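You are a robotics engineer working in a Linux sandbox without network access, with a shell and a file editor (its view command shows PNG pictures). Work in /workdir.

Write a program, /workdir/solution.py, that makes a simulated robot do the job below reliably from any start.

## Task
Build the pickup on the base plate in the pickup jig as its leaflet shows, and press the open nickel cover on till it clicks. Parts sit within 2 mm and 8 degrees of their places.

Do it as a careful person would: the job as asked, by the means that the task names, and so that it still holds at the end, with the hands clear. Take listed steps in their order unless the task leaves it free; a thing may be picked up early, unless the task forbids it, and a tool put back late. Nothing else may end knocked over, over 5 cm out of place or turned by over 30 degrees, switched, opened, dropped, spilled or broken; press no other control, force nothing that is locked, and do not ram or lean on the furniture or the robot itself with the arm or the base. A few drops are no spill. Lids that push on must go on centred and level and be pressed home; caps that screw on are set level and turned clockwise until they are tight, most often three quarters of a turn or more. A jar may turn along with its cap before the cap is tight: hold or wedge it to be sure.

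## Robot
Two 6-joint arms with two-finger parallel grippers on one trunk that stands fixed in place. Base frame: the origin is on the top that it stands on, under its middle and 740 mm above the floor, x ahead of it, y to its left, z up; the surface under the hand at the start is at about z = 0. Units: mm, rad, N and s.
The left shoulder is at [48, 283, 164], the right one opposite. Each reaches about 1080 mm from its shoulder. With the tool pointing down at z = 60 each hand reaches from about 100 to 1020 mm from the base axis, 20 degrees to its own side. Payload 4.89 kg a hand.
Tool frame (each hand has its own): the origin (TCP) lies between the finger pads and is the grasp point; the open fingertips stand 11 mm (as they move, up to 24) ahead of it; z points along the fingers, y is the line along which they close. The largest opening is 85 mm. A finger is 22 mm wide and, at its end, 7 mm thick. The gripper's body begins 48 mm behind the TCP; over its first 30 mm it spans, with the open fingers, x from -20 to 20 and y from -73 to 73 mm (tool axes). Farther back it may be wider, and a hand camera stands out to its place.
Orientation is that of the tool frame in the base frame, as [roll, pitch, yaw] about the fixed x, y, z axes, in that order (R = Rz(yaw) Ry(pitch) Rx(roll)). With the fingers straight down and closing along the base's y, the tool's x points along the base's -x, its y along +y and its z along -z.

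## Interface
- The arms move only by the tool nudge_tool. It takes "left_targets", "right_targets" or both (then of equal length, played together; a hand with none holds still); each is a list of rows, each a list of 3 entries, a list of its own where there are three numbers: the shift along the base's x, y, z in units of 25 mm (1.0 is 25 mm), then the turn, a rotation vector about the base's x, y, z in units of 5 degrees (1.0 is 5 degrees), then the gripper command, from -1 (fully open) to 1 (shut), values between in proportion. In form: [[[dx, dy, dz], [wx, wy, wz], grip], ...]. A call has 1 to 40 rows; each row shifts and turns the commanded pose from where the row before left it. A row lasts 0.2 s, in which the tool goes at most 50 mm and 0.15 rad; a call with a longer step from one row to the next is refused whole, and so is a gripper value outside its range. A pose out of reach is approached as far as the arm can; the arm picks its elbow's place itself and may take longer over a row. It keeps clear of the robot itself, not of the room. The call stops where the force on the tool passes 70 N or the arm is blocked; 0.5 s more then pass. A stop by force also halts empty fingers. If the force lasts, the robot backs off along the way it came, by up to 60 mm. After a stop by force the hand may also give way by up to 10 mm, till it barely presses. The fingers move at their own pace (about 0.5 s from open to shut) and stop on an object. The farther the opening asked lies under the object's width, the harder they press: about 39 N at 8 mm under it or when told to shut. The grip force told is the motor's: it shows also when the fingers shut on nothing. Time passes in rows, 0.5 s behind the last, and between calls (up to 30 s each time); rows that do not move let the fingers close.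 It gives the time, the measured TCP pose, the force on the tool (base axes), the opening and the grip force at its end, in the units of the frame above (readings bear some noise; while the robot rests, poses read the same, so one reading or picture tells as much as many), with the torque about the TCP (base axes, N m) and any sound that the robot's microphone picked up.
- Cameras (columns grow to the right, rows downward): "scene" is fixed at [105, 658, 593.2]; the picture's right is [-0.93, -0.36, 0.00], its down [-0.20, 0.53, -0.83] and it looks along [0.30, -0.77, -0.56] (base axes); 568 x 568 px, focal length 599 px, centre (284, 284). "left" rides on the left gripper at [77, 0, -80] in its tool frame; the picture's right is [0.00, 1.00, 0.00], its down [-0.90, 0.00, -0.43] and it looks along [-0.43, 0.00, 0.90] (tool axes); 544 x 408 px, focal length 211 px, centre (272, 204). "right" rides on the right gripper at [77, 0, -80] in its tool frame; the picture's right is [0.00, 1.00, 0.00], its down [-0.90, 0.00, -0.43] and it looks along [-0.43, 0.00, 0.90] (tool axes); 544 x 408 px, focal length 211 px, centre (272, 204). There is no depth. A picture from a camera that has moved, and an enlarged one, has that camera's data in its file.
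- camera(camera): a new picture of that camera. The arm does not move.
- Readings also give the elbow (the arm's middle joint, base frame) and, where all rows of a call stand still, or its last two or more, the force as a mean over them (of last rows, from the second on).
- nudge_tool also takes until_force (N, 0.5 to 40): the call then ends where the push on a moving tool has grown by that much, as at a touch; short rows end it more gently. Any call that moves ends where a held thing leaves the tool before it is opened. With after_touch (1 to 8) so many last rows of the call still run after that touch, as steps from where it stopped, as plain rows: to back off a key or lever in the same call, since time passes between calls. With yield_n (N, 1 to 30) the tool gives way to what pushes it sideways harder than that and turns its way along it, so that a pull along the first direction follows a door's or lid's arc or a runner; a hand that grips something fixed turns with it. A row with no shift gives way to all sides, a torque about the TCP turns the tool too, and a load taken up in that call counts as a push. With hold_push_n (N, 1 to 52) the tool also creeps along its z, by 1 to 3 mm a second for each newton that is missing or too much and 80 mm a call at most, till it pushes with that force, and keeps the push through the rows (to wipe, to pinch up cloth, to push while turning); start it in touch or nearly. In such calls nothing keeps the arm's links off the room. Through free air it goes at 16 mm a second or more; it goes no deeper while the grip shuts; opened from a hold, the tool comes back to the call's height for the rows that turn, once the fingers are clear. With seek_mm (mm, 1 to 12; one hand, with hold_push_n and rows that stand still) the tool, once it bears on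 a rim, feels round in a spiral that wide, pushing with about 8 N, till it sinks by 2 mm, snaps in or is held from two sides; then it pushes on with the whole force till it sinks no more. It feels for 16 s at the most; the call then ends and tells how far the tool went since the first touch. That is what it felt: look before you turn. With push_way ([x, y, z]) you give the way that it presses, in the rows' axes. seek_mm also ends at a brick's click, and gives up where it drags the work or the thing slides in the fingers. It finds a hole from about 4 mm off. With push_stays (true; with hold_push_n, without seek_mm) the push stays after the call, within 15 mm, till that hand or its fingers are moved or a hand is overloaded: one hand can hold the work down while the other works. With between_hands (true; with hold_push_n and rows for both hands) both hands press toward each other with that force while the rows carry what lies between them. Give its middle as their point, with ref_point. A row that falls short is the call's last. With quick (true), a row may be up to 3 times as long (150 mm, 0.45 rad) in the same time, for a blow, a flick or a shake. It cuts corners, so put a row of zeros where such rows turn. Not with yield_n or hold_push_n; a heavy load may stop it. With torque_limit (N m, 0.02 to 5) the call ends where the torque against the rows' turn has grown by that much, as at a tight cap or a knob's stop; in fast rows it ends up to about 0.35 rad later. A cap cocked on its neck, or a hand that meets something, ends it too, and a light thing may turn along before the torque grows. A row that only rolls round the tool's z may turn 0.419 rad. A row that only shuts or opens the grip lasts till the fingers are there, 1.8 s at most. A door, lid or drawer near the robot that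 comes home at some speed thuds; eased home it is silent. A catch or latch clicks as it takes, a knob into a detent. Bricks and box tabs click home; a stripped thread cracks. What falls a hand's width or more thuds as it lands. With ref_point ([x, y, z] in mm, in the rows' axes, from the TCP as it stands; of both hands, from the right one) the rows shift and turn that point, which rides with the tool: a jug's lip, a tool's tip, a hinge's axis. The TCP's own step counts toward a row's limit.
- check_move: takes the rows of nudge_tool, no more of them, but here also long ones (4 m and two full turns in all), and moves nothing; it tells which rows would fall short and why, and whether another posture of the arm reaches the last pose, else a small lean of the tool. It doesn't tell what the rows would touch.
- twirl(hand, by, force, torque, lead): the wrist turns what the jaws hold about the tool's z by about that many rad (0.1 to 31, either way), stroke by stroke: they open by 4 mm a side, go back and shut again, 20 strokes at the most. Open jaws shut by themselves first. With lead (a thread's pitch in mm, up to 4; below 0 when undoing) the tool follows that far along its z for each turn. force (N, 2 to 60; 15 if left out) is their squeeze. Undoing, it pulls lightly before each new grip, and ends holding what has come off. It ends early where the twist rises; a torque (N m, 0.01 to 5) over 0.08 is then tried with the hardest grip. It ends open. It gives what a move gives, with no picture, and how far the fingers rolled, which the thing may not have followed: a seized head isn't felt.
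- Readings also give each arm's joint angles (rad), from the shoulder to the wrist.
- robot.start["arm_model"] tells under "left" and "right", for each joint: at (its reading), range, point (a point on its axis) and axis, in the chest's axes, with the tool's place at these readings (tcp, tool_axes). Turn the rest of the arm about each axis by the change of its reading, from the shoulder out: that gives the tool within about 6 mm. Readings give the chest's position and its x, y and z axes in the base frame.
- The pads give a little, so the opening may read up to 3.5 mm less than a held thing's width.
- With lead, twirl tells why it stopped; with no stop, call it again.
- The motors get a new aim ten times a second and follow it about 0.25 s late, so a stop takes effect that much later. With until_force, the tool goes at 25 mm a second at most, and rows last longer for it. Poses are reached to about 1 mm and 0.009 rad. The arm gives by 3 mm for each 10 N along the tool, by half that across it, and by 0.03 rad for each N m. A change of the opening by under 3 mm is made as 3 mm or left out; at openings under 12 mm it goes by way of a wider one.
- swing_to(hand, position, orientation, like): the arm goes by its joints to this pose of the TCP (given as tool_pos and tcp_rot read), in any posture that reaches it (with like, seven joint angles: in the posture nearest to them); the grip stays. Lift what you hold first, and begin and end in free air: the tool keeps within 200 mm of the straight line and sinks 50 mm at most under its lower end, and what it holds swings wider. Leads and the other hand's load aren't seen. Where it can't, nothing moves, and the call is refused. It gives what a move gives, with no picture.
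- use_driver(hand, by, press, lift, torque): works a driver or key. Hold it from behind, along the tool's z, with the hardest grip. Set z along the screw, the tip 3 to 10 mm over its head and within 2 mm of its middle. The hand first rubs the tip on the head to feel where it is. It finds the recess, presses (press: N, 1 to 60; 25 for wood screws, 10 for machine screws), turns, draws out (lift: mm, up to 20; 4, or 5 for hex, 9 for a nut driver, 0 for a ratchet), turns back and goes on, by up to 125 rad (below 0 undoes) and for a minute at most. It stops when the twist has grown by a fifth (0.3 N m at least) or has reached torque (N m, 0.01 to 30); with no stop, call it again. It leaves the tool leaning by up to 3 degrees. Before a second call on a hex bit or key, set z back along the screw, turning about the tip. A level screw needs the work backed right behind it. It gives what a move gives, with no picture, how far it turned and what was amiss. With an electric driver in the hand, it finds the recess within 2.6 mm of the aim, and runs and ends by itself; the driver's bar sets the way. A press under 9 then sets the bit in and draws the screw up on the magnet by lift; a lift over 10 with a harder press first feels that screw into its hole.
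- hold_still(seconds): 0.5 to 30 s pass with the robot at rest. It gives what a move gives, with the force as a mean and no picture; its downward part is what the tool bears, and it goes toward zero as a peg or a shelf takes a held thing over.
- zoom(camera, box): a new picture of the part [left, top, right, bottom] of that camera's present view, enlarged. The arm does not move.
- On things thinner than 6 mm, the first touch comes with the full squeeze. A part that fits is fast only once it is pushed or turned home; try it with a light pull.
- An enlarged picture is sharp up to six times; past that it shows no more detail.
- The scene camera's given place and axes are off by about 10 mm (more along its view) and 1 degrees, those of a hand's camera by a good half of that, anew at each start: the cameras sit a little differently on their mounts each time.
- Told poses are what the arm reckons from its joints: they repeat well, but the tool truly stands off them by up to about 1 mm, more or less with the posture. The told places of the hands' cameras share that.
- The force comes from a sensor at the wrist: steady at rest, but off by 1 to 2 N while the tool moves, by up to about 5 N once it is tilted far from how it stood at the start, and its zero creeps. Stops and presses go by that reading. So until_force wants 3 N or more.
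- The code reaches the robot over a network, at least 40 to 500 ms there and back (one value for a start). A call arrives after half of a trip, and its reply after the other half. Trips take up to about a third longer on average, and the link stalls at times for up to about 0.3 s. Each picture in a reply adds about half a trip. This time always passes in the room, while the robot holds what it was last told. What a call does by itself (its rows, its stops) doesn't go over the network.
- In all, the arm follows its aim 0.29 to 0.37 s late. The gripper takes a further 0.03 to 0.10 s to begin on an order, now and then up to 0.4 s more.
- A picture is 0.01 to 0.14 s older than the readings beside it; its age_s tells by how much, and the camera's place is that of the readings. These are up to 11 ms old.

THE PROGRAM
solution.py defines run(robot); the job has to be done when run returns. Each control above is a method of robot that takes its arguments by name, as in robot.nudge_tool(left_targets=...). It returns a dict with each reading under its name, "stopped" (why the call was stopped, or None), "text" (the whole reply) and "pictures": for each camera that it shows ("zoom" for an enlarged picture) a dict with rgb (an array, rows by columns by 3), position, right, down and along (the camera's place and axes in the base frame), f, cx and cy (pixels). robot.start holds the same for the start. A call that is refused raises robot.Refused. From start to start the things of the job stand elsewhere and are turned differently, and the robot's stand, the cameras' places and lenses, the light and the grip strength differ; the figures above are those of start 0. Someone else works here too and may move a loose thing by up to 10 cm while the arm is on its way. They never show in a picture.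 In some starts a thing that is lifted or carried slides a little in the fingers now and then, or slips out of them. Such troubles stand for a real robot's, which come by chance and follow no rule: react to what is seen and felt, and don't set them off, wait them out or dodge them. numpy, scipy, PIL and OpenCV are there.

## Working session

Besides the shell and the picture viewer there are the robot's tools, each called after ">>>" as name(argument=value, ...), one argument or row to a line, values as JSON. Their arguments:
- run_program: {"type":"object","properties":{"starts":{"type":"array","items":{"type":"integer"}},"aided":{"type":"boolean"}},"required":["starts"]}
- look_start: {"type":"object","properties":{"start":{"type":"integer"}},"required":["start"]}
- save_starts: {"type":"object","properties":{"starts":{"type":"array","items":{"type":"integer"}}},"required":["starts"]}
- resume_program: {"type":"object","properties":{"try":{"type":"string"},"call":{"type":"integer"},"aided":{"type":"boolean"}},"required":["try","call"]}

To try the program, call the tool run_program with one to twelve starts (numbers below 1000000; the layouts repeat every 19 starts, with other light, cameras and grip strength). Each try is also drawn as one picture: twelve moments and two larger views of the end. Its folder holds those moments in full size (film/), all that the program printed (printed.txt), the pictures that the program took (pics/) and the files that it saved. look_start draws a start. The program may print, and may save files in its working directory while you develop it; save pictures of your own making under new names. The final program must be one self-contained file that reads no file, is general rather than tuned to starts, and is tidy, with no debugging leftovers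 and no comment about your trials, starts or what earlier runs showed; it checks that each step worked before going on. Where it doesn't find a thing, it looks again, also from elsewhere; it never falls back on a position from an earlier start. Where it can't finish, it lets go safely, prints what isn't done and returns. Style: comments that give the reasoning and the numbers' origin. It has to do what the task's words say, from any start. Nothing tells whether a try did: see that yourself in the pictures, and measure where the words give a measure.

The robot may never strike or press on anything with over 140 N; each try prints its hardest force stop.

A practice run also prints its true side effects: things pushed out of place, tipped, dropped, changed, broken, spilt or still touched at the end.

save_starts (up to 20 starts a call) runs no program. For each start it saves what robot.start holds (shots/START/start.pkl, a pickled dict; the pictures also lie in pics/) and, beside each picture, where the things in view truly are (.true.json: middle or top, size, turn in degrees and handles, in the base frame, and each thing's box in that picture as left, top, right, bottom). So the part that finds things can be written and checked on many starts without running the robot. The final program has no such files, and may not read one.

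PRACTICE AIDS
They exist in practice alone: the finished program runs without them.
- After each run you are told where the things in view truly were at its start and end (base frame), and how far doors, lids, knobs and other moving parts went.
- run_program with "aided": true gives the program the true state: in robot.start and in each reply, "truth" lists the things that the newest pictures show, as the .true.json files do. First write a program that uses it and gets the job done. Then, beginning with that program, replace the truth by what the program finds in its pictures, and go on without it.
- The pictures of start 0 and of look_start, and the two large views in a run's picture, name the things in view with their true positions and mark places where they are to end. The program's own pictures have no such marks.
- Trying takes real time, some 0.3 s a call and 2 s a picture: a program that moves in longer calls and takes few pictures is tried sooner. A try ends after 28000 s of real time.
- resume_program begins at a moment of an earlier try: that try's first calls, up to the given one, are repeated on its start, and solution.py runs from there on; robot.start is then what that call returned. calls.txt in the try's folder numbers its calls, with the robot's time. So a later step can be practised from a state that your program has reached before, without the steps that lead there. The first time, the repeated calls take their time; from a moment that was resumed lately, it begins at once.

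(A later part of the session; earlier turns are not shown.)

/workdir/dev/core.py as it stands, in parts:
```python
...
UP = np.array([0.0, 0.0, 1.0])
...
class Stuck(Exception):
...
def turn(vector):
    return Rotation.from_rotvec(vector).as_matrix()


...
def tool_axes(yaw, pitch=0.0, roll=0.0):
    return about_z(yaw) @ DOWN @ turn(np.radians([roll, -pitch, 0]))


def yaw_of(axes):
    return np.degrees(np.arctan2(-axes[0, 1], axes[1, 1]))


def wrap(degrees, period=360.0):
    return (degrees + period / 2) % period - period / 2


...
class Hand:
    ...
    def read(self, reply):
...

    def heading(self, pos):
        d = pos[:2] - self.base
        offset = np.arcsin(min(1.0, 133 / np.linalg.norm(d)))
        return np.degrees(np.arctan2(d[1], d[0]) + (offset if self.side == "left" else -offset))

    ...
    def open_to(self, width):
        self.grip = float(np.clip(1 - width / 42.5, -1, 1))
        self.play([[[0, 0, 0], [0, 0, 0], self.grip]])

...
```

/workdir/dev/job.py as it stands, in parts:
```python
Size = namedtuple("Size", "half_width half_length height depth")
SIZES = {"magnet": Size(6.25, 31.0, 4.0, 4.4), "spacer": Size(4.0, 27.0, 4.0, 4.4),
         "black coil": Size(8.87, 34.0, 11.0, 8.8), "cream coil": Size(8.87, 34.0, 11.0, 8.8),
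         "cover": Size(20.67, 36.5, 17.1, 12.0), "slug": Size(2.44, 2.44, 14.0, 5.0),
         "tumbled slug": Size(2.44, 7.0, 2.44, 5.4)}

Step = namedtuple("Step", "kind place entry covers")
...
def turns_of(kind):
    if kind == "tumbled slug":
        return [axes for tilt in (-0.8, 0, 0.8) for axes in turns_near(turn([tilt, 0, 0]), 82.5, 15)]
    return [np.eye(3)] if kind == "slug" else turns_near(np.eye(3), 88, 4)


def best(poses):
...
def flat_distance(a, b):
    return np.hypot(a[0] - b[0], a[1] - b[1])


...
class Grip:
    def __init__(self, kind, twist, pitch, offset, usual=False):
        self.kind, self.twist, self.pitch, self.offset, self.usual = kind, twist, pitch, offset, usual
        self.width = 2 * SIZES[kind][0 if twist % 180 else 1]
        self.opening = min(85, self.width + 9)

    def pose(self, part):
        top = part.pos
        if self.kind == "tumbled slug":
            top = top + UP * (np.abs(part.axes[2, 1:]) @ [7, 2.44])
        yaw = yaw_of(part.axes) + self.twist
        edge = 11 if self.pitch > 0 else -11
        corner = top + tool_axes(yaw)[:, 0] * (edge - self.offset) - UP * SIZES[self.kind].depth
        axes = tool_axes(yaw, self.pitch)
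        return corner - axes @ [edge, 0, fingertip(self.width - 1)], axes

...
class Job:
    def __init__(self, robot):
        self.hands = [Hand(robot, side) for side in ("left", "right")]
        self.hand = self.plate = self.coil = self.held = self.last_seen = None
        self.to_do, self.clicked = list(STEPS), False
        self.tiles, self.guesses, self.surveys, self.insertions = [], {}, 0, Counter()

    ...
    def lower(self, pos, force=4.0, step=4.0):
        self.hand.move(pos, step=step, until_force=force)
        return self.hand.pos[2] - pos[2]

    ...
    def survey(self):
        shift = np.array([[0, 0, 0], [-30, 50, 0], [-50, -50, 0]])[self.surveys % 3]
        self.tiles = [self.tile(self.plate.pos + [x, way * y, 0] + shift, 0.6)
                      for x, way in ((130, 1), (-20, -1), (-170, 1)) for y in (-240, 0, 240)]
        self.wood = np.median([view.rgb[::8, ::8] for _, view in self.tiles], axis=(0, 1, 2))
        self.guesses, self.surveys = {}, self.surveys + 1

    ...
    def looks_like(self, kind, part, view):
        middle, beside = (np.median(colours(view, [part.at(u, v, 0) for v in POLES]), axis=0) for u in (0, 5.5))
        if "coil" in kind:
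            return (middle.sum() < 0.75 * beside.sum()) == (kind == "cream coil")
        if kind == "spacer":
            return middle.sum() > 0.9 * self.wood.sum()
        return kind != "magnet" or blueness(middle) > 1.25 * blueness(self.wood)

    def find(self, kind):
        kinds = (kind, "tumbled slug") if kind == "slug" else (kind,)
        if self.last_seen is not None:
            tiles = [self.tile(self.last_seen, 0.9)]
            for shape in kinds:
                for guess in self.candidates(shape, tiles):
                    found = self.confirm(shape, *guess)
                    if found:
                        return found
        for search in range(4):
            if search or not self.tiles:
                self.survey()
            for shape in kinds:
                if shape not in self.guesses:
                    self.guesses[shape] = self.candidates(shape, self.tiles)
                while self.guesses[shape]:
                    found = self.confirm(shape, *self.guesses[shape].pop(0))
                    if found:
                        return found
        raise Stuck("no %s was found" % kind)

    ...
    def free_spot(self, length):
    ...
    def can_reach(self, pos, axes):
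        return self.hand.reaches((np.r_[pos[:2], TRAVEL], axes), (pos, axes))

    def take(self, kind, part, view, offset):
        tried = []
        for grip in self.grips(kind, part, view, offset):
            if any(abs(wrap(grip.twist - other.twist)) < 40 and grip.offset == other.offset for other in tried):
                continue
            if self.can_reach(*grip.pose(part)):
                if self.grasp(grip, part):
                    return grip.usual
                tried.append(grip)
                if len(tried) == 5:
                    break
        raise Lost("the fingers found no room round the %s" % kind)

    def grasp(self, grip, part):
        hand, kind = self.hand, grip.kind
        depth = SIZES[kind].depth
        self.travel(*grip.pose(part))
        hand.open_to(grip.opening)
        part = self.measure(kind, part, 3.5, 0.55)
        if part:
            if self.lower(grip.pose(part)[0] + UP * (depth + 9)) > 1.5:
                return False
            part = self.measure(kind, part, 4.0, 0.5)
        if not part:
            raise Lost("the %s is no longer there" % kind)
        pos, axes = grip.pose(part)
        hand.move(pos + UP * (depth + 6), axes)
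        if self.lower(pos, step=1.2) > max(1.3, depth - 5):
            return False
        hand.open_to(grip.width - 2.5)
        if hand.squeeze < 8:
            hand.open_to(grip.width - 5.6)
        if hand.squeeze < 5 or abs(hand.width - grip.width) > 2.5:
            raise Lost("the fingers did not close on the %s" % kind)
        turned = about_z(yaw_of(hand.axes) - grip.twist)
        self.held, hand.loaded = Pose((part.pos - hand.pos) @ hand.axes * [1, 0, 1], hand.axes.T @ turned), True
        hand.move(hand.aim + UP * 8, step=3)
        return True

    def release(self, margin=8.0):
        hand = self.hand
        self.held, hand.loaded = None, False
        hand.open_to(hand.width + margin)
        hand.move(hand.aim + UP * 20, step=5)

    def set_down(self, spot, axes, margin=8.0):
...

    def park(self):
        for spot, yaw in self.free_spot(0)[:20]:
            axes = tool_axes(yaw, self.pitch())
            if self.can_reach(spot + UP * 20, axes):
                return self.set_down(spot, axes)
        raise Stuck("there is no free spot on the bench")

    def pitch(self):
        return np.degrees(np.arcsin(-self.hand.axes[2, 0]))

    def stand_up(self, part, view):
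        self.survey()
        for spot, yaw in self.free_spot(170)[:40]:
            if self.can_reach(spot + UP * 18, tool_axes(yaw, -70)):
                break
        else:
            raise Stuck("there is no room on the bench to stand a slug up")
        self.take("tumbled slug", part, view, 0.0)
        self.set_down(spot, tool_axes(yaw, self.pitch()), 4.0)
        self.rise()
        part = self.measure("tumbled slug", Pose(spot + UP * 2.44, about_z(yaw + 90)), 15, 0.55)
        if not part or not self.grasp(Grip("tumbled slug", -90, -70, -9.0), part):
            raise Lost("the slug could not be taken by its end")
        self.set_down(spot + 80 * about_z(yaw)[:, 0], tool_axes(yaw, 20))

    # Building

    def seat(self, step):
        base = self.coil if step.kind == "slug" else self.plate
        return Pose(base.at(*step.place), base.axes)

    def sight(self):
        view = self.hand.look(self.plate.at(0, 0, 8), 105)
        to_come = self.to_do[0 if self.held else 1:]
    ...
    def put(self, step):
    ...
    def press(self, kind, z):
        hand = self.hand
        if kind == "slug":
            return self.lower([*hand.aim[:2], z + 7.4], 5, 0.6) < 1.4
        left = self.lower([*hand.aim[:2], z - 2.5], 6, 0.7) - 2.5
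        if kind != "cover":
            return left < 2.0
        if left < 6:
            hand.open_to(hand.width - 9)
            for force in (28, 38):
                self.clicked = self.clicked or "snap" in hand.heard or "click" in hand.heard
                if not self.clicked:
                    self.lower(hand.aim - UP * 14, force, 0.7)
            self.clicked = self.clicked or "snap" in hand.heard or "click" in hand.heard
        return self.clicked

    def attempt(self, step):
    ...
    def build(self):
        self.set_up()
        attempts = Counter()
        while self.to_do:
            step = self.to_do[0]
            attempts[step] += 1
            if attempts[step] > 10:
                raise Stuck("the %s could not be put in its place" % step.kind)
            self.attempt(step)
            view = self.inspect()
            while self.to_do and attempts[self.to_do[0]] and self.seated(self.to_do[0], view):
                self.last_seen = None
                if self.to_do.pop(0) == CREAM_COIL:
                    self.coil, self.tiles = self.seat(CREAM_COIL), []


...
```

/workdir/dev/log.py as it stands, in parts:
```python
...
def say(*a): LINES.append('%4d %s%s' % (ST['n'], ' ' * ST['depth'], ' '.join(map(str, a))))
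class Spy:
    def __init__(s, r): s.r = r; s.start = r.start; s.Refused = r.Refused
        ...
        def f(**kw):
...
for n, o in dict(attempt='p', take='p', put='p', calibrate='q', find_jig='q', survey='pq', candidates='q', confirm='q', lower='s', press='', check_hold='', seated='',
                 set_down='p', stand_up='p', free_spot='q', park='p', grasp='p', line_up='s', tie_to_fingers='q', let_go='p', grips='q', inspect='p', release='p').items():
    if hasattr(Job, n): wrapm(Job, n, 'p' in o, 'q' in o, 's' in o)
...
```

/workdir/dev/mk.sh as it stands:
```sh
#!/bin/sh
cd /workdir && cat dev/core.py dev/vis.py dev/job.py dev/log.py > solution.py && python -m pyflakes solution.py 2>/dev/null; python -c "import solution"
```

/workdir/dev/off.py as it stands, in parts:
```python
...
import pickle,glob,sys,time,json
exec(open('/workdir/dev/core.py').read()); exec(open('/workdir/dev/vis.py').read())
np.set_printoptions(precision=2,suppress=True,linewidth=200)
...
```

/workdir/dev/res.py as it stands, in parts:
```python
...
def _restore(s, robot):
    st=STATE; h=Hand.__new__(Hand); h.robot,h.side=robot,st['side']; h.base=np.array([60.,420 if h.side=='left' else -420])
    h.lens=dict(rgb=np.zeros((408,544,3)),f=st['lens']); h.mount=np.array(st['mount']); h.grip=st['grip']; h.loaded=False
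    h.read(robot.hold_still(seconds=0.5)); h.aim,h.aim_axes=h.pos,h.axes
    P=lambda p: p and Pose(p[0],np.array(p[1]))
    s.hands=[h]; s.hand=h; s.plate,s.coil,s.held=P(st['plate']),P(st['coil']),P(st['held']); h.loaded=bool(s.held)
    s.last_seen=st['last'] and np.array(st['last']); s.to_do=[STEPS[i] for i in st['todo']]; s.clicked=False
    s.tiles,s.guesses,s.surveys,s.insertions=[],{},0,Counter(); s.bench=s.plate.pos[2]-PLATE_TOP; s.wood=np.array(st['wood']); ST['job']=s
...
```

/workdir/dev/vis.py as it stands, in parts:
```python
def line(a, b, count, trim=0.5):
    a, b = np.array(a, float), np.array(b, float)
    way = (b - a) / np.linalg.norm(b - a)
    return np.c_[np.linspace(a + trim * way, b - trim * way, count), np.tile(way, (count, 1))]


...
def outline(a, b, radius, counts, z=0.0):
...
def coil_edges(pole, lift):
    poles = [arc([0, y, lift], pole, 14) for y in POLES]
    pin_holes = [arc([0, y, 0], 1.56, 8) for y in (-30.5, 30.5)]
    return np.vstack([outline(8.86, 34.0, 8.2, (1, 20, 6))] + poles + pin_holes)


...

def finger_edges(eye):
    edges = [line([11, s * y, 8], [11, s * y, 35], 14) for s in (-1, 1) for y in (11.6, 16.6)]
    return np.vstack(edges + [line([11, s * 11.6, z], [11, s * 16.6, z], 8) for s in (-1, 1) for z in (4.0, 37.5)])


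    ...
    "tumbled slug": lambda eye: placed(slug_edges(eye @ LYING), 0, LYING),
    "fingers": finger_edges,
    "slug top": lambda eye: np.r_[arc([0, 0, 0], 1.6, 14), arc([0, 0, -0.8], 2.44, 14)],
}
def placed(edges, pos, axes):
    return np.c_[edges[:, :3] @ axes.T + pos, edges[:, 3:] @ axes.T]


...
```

>>> resume_program(
  try="022_start1",
  call=215,
)

```text
start 1: the program ran to its end; ended at 488 s after 80 calls; force stops 0; side effects: none; picture: runs/027_start1/film.png
truly, at the start (base frame, mm): bar magnet middle [329.0, 648.0, 16.0], turned -97.0 degrees; maple spacer middle [278.0, 650.0, 16.0], turned -90.0 degrees; maple spacer middle [362.0, 650.0, 16.0], turned -90.0 degrees; cream slug coil middle [296.0, 742.0, 6.0], turned -109.0 degrees; black screw coil middle [236.0, 492.0, 6.0], turned 24.0 degrees; open nickel cover middle [401.0, 746.0, 9.0], turned -169.0 degrees; brass thumb screw middle [320.0, 53.0, 62.0], turned -90.0 degrees; cover plate middle [320.0, -20.0, 66.0], turned -90.0 degrees; resonator leaflet middle [629.0, -100.0, 133.0], turned -90.0 degrees; tuner nut middle [250.0, 918.0, 3.0], turned -90.0 degrees; tuner nut middle [250.0, 968.0, 3.0], turned -90.0 degrees; tuner nut middle [250.0, 868.0, 3.0], turned -90.0 degrees; brass thumb screw middle [320.0, -93.0, 62.0], turned -90.0 degrees; ukulele tuner middle [319.0, 918.0, 21.0], turned -90.0 degrees; ukulele tuner middle [319.0, 968.0, 21.0], turned -90.0 degrees; ukulele tuner middle [319.0, 868.0, 21.0], turned -90.0 degrees
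truly, at the end (base frame, mm): bar magnet middle [335.0, 499.0, 28.0], turned -90.0 degrees; maple spacer middle [347.0, 500.0, 28.0], turned -90.0 degrees; maple spacer middle [322.0, 500.0, 28.0], turned -90.0 degrees; cream slug coil middle [296.0, 742.0, 6.0], turned -109.0 degrees; black screw coil middle [432.0, 369.0, 9.0], turned -12.0 degrees; pole slug middle [413.0, 249.0, 7.0], turned -95.0 degrees; pole slug middle [248.0, 565.0, 7.0], turned 6.0 degrees; pole slug middle [407.0, 620.0, 7.0], turned 149.0 degrees; pole slug middle [404.0, 584.0, 7.0], turned -168.0 degrees; pole slug middle [288.0, 561.0, 7.0], turned -51.0 degrees; open nickel cover middle [401.0, 746.0, 9.0], turned -169.0 degrees; pickup base plate middle [340.0, 486.0, 24.0], turned -90.0 degrees; pickup leaflet middle [621.0, 516.0, 133.0], turned -89.0 degrees; cracked bridge middle [355.0, 150.0, 8.0], turned -90.0 degrees; brass tuner washer middle [400.0, 840.0, 15.0], turned -90.0 degrees; ukulele tuner middle [319.0, 818.0, 21.0], turned -90.0 degrees
[445.57 478.37  -0.03] 88.5494056521473
14 -70 2.3; 14 -66 0.2; 14 -60 0.1; 14 -50 0.1; 14 20 -0.2; 80 -70 6.2; 80 -66 0.5; 80 -60 0.4; 80 -50 0.5; 80 20 0.1;  calls 80 t 487.5 retries 0
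```

```bash
cd /workdir
python - <<'E'
s=open('dev/vis.py').read()
s=s.replace('''def finger_edges''','''def tipped_coil_edges(eye):
    rim = np.array([edge for edge in outline(8.86, 34.0, 8.2, (1, 10, 3)) if edge[0] > 1])
    flanges = [placed(rim, [u, 0, -8.86], turn([0, -np.pi / 2, 0])) for u in (-5.5, -4.1, 4.1, 5.5)]
    return np.vstack(flanges + [line([-4, v, -8.86], [4, v, -8.86], 12) for v in (-33.3, 33.3)])


def finger_edges''')
s=s.replace('''    "fingers": finger_edges,
''','''    "tipped magnet": lambda eye: outline(2.0, 31.0, 0.2, (8, 20, 0)),
    "tipped spacer": lambda eye: outline(2.0, 27.0, 0.2, (8, 20, 0)),
    "tipped coil": tipped_coil_edges,
    "tipped cover": lambda eye: outline(8.55, 35.7, 0.2, (12, 24, 0)),
    "overturned coil": lambda eye: coil_edges(2.83, 0.4),
    "overturned cover": lambda eye: np.r_[outline(20.67, 36.5, 4.1, (14, 24, 3)), outline(15.67, 32.35, 2.0, (14, 24, 2), -16.5)],
    "fingers": finger_edges,
''')
open('dev/vis.py','w').write(s)
s=open('dev/job.py').read()
s=s.replace('''         "tumbled slug": Size(2.44, 7.0, 2.44, 5.4)}
''','''         "tumbled slug": Size(2.44, 7.0, 2.44, 5.4),
         "tipped magnet": Size(2.0, 31.0, 12.5, 8.0), "tipped spacer": Size(2.0, 27.0, 8.0, 7.0),
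         "tipped coil": Size(5.5, 34.0, 17.7, 14.0), "tipped cover": Size(8.55, 36.5, 41.3, 18.0),
         "overturned coil": Size(8.87, 34.0, 11.0, 8.8), "overturned cover": Size(20.67, 36.5, 17.1, 12.0)}
MISHAPS = {"magnet": ("tipped magnet",), "spacer": ("tipped spacer",), "black coil": ("tipped coil", "overturned coil"),
           "cream coil": ("tipped coil",), "cover": ("overturned cover", "tipped cover"), "slug": ("tumbled slug",)}
''')
s=s.replace('''    def __init__(self, kind, twist, pitch, offset, usual=False):
        self.kind, self.twist, self.pitch, self.offset, self.usual = kind, twist, pitch, offset, usual
''','''    def __init__(self, kind, twist, pitch, offset, usual=False, depth=None):
        self.kind, self.twist, self.pitch, self.offset, self.usual = kind, twist, pitch, offset, usual
        self.depth = depth or SIZES[kind].depth
''').replace("UP * SIZES[self.kind].depth","UP * self.depth")
s=s.replace("self.hand = self.plate = self.coil = self.held = self.last_seen = None","self.hand = self.plate = self.coil = self.held = self.last_seen = self.yard = None")
s=s.replace('''kinds = (kind, "tumbled slug") if kind == "slug" else (kind,)''','''kinds = (kind,) + MISHAPS[kind]''')
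s=s.replace('''                    return grip.usual
''','''                    return grip
''')
s=s.replace('''        hand, kind = self.hand, grip.kind
        depth = SIZES[kind].depth
''','''        hand, kind, depth = self.hand, grip.kind, grip.depth
''')
s=s.replace('''        hand.open_to(grip.width - 2.5)
        if hand.squeeze < 8:
            hand.open_to(grip.width - 5.6)
''','''        hand.open_to(grip.width - (4.5 if depth < 6 else 10))
''')
a=s.index("    def stand_up"); b=s.index("    # Building")
s=s[:a]+'''    def turn_over(self, kind, part, view):
        across = 90 * (kind == "tumbled slug")
        if self.yard:
            spot, yaw = self.yard
            twist = yaw - yaw_of(part.axes)
            if flat_distance(part.pos, spot) < 30 and abs(wrap(twist - across, 180)) < 20:
                grip = Grip(kind, 90 * round(twist / 90), -65, -9.3 if across else -14.0,
                            depth=max(SIZES[kind].height, 4.9) + 0.5)
                if self.grasp(grip, part):
                    return self.set_down(spot, tool_axes(yaw, 21))
        self.survey()
        reached = ((spot, yaw) for spot, yaw in self.free_spot(170)[:40] if self.can_reach(spot + UP * 18, tool_axes(yaw, -65)))
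        self.yard = next(reached, None)
        if not self.yard:
            raise Stuck("there is no room on the bench to set a %s upright" % kind)
        spot, yaw = self.yard
        grip = self.take(kind, part, view, 0.0)
        self.set_down(spot, tool_axes(yaw + wrap(across + grip.twist, 180), grip.pitch), 4.0 if across else 8.0)

'''+s[b:]
s=s.replace('''            if kind == "tumbled slug":
                self.stand_up(part, view)
            elif not (self.take(kind, part, view, offset) and self.put(step)):
                self.park()
''','''            if kind != step.kind:
                self.turn_over(kind, part, view)
            else:
                grip = self.take(kind, part, view, offset)
                if not (grip.usual and self.put(step)):
                    self.park(grip.pitch)
''')
s=s.replace("def park(self):","def park(self, pitch):").replace("tool_axes(yaw, self.pitch())","tool_axes(yaw, pitch)")
s=s.replace('''    def pitch(self):
        return np.degrees(np.arcsin(-self.hand.axes[2, 0]))

''','')
s=s.replace("attempts[step] > 10","attempts[step] > 12")
s=s.replace('''            return left < 2.0
        if left < 6:
            hand.open_to(hand.width - 9)
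            for force in (28, 38):
                self.clicked = self.clicked or "snap" in hand.heard or "click" in hand.heard
                if not self.clicked:
                    self.lower(hand.aim - UP * 14, force, 0.7)
            self.clicked = self.clicked or "snap" in hand.heard or "click" in hand.heard
        return self.clicked
''','''            return left < 2.8
        for force in (28, 38):
            if left < 6 and not hand.heard_click():
                self.lower(hand.aim - UP * 14, force, 0.7)
        self.clicked = left < 6 and hand.heard_click()
        return self.clicked
''')
s=s.replace('''        if "coil" in kind:
            return (middle''','''        if kind == "tipped coil":
            return middle[0] > 1.45 * middle[1]
        if "coil" in kind:
            return (middle''').replace('''        if kind == "spacer":
            return middle.sum()''','''        if "spacer" in kind:
            return middle.sum()''').replace('return kind != "magnet" or blue','return "magnet" not in kind or blue')
open('dev/job.py','w').write(s)
s=open('dev/core.py').read()
s=s.replace('''    def heading(''','''    def heard_click(self):
        return "snap" in self.heard or "click" in self.heard

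    def heading(''')
open('dev/core.py','w').write(s)
s=open('dev/log.py').read()
s=s.replace("stand_up='p'","turn_over='p'")
open('dev/log.py','w').write(s)
s=open('dev/res.py').read()
s=s.replace("s.clicked=False","s.clicked=False; s.yard=None")
open('dev/res.py','w').write(s)
E
cat > /tmp/exp.py <<'E'
def exp(j):
    h = j.hand
    j.survey()
    j.last_seen = np.array([432., 369, 0])
    for kind, seq in (("black coil", ["tipped coil"] * 2 + ["black coil", "tipped coil", "overturned coil", "tipped coil"]), ("cream coil", ["cream coil"] * 2 + ["tipped coil", "cream coil", "tipped coil"]),
                      ("cover", ["cover"] * 2 + ["tipped cover", "overturned cover", "tipped cover"])):
        for k in range(len(seq)):
            try:
                lie, part, view = j.find(kind)
                say('FOUND', lie)
                j.turn_over(lie, part, view)
            except Lost: j.release()
            except Stuck as e: say(e); break
            j.last_seen = h.pos
        j.last_seen = None; j.yard = None
Job.survey = (lambda f: lambda s: f(s) if not s.tiles or s.yard is None else (_ for _ in ()).throw(Stuck('no survey')))(Job.survey)
E
python dev/res.py 022_start1 215 /tmp/exp.py
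```

```text
(no output)
```

>>> resume_program(
  try="022_start1",
  call=215,
  aided=true,
)

```text
start 1: the program ran to its end; ended at 1151 s after 464 calls; force stops 0; side effects: none; picture: runs/028_start1/film.png
truly, at the start (base frame, mm): bar magnet middle [329.0, 648.0, 16.0], turned -97.0 degrees; maple spacer middle [278.0, 650.0, 16.0], turned -90.0 degrees; maple spacer middle [362.0, 650.0, 16.0], turned -90.0 degrees; cream slug coil middle [296.0, 742.0, 6.0], turned -109.0 degrees; black screw coil middle [236.0, 492.0, 6.0], turned 24.0 degrees; open nickel cover middle [401.0, 746.0, 9.0], turned -169.0 degrees; brass thumb screw middle [320.0, 53.0, 62.0], turned -90.0 degrees; cover plate middle [320.0, -20.0, 66.0], turned -90.0 degrees; resonator leaflet middle [629.0, -100.0, 133.0], turned -90.0 degrees; tuner nut middle [250.0, 918.0, 3.0], turned -90.0 degrees; tuner nut middle [250.0, 968.0, 3.0], turned -90.0 degrees; tuner nut middle [250.0, 868.0, 3.0], turned -90.0 degrees; brass thumb screw middle [320.0, -93.0, 62.0], turned -90.0 degrees; ukulele tuner middle [319.0, 918.0, 21.0], turned -90.0 degrees; ukulele tuner middle [319.0, 968.0, 21.0], turned -90.0 degrees; ukulele tuner middle [319.0, 868.0, 21.0], turned -90.0 degrees
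truly, at the end (base frame, mm): bar magnet middle [335.0, 499.0, 28.0], turned -90.0 degrees; maple spacer middle [347.0, 500.0, 28.0], turned -90.0 degrees; maple spacer middle [322.0, 500.0, 28.0], turned -90.0 degrees; cream slug coil middle [445.0, 507.0, 6.0], turned -2.0 degrees; black screw coil middle [437.0, 445.0, 6.0], turned -9.0 degrees; pole slug middle [413.0, 249.0, 7.0], turned -95.0 degrees; pole slug middle [248.0, 565.0, 7.0], turned 6.0 degrees; pole slug middle [407.0, 620.0, 7.0], turned 149.0 degrees; pole slug middle [404.0, 584.0, 7.0], turned -168.0 degrees; pole slug middle [288.0, 561.0, 7.0], turned -51.0 degrees; open nickel cover middle [333.0, 215.0, 9.0], turned -42.0 degrees; cracked bridge middle [355.0, 150.0, 8.0], turned -90.0 degrees; cover plate middle [320.0, -20.0, 66.0], turned -90.0 degrees; pickup base plate middle [340.0, 486.0, 24.0], turned -90.0 degrees; resonator ukulele middle [320.0, -177.0, 39.0], turned -90.0 degrees; brass thumb screw middle [320.0, -93.0, 62.0], turned -90.0 degrees
 calls 464 t 1150.8 retries 0
```

```bash
cd /workdir && ls && wc -l dev/*.py && cat dev/core.py
```

```text
dev
pics
runs
shots
solution.py
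start0
tools_ls.py
    28 dev/cal0.py
    25 dev/cal1.py
    36 dev/cal2.py
    54 dev/collect.py
   161 dev/core.py
   145 dev/core1.py
   560 dev/job.py
   380 dev/job1.py
    34 dev/lib0.py
    93 dev/log.py
   125 dev/mech.py
     8 dev/mont.py
    36 dev/off.py
    12 dev/plot.py
     7 dev/pv.py
    25 dev/res.py
     9 dev/tr.py
   211 dev/vis.py
    69 dev/vis0.py
   187 dev/vis1.py
  2205 total
from collections import Counter, namedtuple

import cv2
import numpy as np
from scipy import ndimage
from scipy.optimize import least_squares
from scipy.spatial.transform import Rotation

DOWN = np.diag([-1.0, 1.0, -1.0])
UP = np.array([0.0, 0.0, 1.0])
CAMERA_AT = np.array([77.0, 0.0, -80.0])
CAMERA_AXES = np.array([[0, -0.9023, -0.431], [1, 0, 0], [0, -0.431, 0.9023]])


class Stuck(Exception):
    pass


class Lost(Exception):
    pass


def turn(vector):
    return Rotation.from_rotvec(vector).as_matrix()


def turn_vector(matrix):
    return Rotation.from_matrix(matrix).as_rotvec()


def about_z(degrees):
    return turn(UP * np.radians(degrees))


def tool_axes(yaw, pitch=0.0, roll=0.0):
    return about_z(yaw) @ DOWN @ turn(np.radians([roll, -pitch, 0]))


def yaw_of(axes):
    return np.degrees(np.arctan2(-axes[0, 1], axes[1, 1]))


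def wrap(degrees, period=360.0):
    return (degrees + period / 2) % period - period / 2


def fingertip(opening):
    return 24.0 - 57 + np.sqrt(57 ** 2 - (opening / 2 - 5.5) ** 2)


class View:
    def __init__(self, picture, mount=np.zeros(6)):
        self.rgb = np.asarray(picture["rgb"])
        self.f = picture["f"]
        self.centre = np.array([picture["cx"], picture["cy"]]) - 0.5
        u, _, vt = np.linalg.svd(np.array([picture[k] for k in ("right", "down", "along")], float).T)
        self.told = np.array(picture["position"], float), u @ vt
        self.image = cv2.GaussianBlur(np.sqrt(self.rgb.astype(np.float32) + 8), (0, 0), 0.7)
        self.set_mount(mount)

    def set_mount(self, mount):
        eye, axes = self.told
        self.eye, self.axes = eye + axes @ mount[:3], axes @ turn(mount[3:6])

    def project(self, points):
        q = (points - self.eye) @ self.axes
        return q[..., :2] / np.maximum(q[..., 2:], 1.0) * self.f + self.centre

    def shows(self, points):
        pixels = self.project(points)
        return ((pixels > 3) & (pixels < np.array(self.rgb.shape[1::-1]) - 4)).all(-1)


class Hand:
    def __init__(self, robot, side):
        self.robot, self.side = robot, side
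        self.base = np.array(robot.start["arm_model"][side]["point"][0][:2], float)
        self.lens = robot.start["pictures"][side]
        self.mount = np.zeros(6)
        self.grip, self.loaded = -1.0, False
        self.read(robot.start)
        self.aim, self.aim_axes = self.pos, self.axes

    def read(self, reply):
        self.pos = np.array(reply[self.side + "_tool_pos"], float)
        self.axes = Rotation.from_euler("xyz", reply[self.side + "_tcp_rot"]).as_matrix()
        self.force = np.array(reply[self.side + "_wrist_force"], float)
        self.width = reply[self.side + "_gripper_width"]
        self.squeeze = reply[self.side + "_gripper_force"]
        self.stopped = reply.get("stopped")
        self.heard = reply.get("heard") or ""

    def heard_click(self):
        return "snap" in self.heard or "click" in self.heard

    def heading(self, pos):
        d = pos[:2] - self.base
        offset = np.arcsin(min(1.0, 133 / np.linalg.norm(d)))
        return np.degrees(np.arctan2(d[1], d[0]) + (offset if self.side == "left" else -offset))

    def keep_off(self, pos, distance):
        d = pos[:2] - self.base
        return np.r_[self.base + d * max(1.0, distance / np.linalg.norm(d)), pos[2]]

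    def rows_to(self, start, start_axes, end, end_axes, step):
        def unwound(pos, axes):
            return self.heading(pos) + wrap(yaw_of(axes) - self.heading(pos))
        spin = unwound(end, end_axes) - unwound(start, start_axes)
        lean = turn_vector(end_axes @ (about_z(spin) @ start_axes).T)
        radius = min(320.0, *(np.linalg.norm(p[:2] - self.base) for p in (start, end)))
        way = np.array([self.keep_off(p, radius) for p in np.linspace(start, end, 50)])
        along = np.r_[0, np.cumsum(np.linalg.norm(np.diff(way, axis=0), axis=1) + 1e-9)]
        angle = np.hypot(np.radians(spin), np.linalg.norm(lean))
        shares = np.linspace(0, 1, 1 + int(np.ceil(max(along[-1] / step, angle / (0.135 * max(1.0, step / 35))))))
        shifts = np.diff([np.interp(shares * along[-1], along, c) for c in way.T]).T
        turns = [turn(lean * s) @ about_z(spin * s) for s in shares]
        return [[(shift / 25).tolist(), (np.degrees(turn_vector(b @ a.T)) / 5).tolist(), self.grip]
                for shift, a, b in zip(shifts, turns, turns[1:])]

    def overlook(self, point, eye):
        point = np.asarray(point, float)
        eye = self.keep_off(np.asarray(eye, float), 280.0)
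        axes = turn(np.cross(-UP, (point - eye) / np.linalg.norm(point - eye))) @ DOWN
        return self.move(eye - axes @ CAMERA_AT, axes)

    def play(self, rows, **options):
        for k in range(0, len(rows), 40):
            self.read(self.robot.nudge_tool(**{self.side + "_targets": rows[k:k + 40]}, **options))
            if self.stopped:
                break

    def move(self, pos, axes=None, step=35.0, **options):
        pos = np.array(pos, float)
        axes = self.aim_axes if axes is None else axes
        self.play(self.rows_to(self.aim, self.aim_axes, pos, axes, step) + [[[0, 0, 0], [0, 0, 0], self.grip]], **options)
        self.aim = self.pos + 0.8 * np.clip(pos - self.pos, -0.55, 0.55)
        self.aim_axes = turn(0.8 * np.clip(turn_vector(axes @ self.axes.T), -0.005, 0.005)) @ self.axes
        if self.loaded and self.squeeze < 3:
            raise Lost("the part slipped out of the fingers")
        return not self.stopped and np.linalg.norm(pos - self.pos) < 3

    def reaches(self, *poses):
        rows = [row for a, b in zip(((self.aim, self.aim_axes),) + poses, poses) for row in self.rows_to(*a, *b, 80.0)]
        return "fall short" not in self.robot.check_move(**{self.side + "_targets": rows})["text"]

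    def open_to(self, width):
        self.grip = float(np.clip(1 - width / 42.5, -1, 1))
        self.play([[[0, 0, 0], [0, 0, 0], self.grip]])

    def picture(self):
        return View(self.robot.camera(camera=self.side)["pictures"][self.side], self.mount)

    def look(self, point, span):
        axes = self.axes @ CAMERA_AXES
        eye = self.pos + self.axes @ CAMERA_AT + axes @ self.mount[:3]
        q = (axes @ turn(self.mount[3:])).T @ (np.asarray(point) - eye)
        size = np.array(self.lens["rgb"].shape[1::-1], float)
        half = size * np.clip(span * self.lens["f"] / q[2] / size[0], 1 / 6, 1) / 2
        middle = np.clip(q[:2] / q[2] * self.lens["f"] + size / 2, half, size - half)
        reply = self.robot.zoom(camera=self.side, box=[*(middle - half), *(middle + half)])
        return View(reply["pictures"]["zoom"], self.mount)
```

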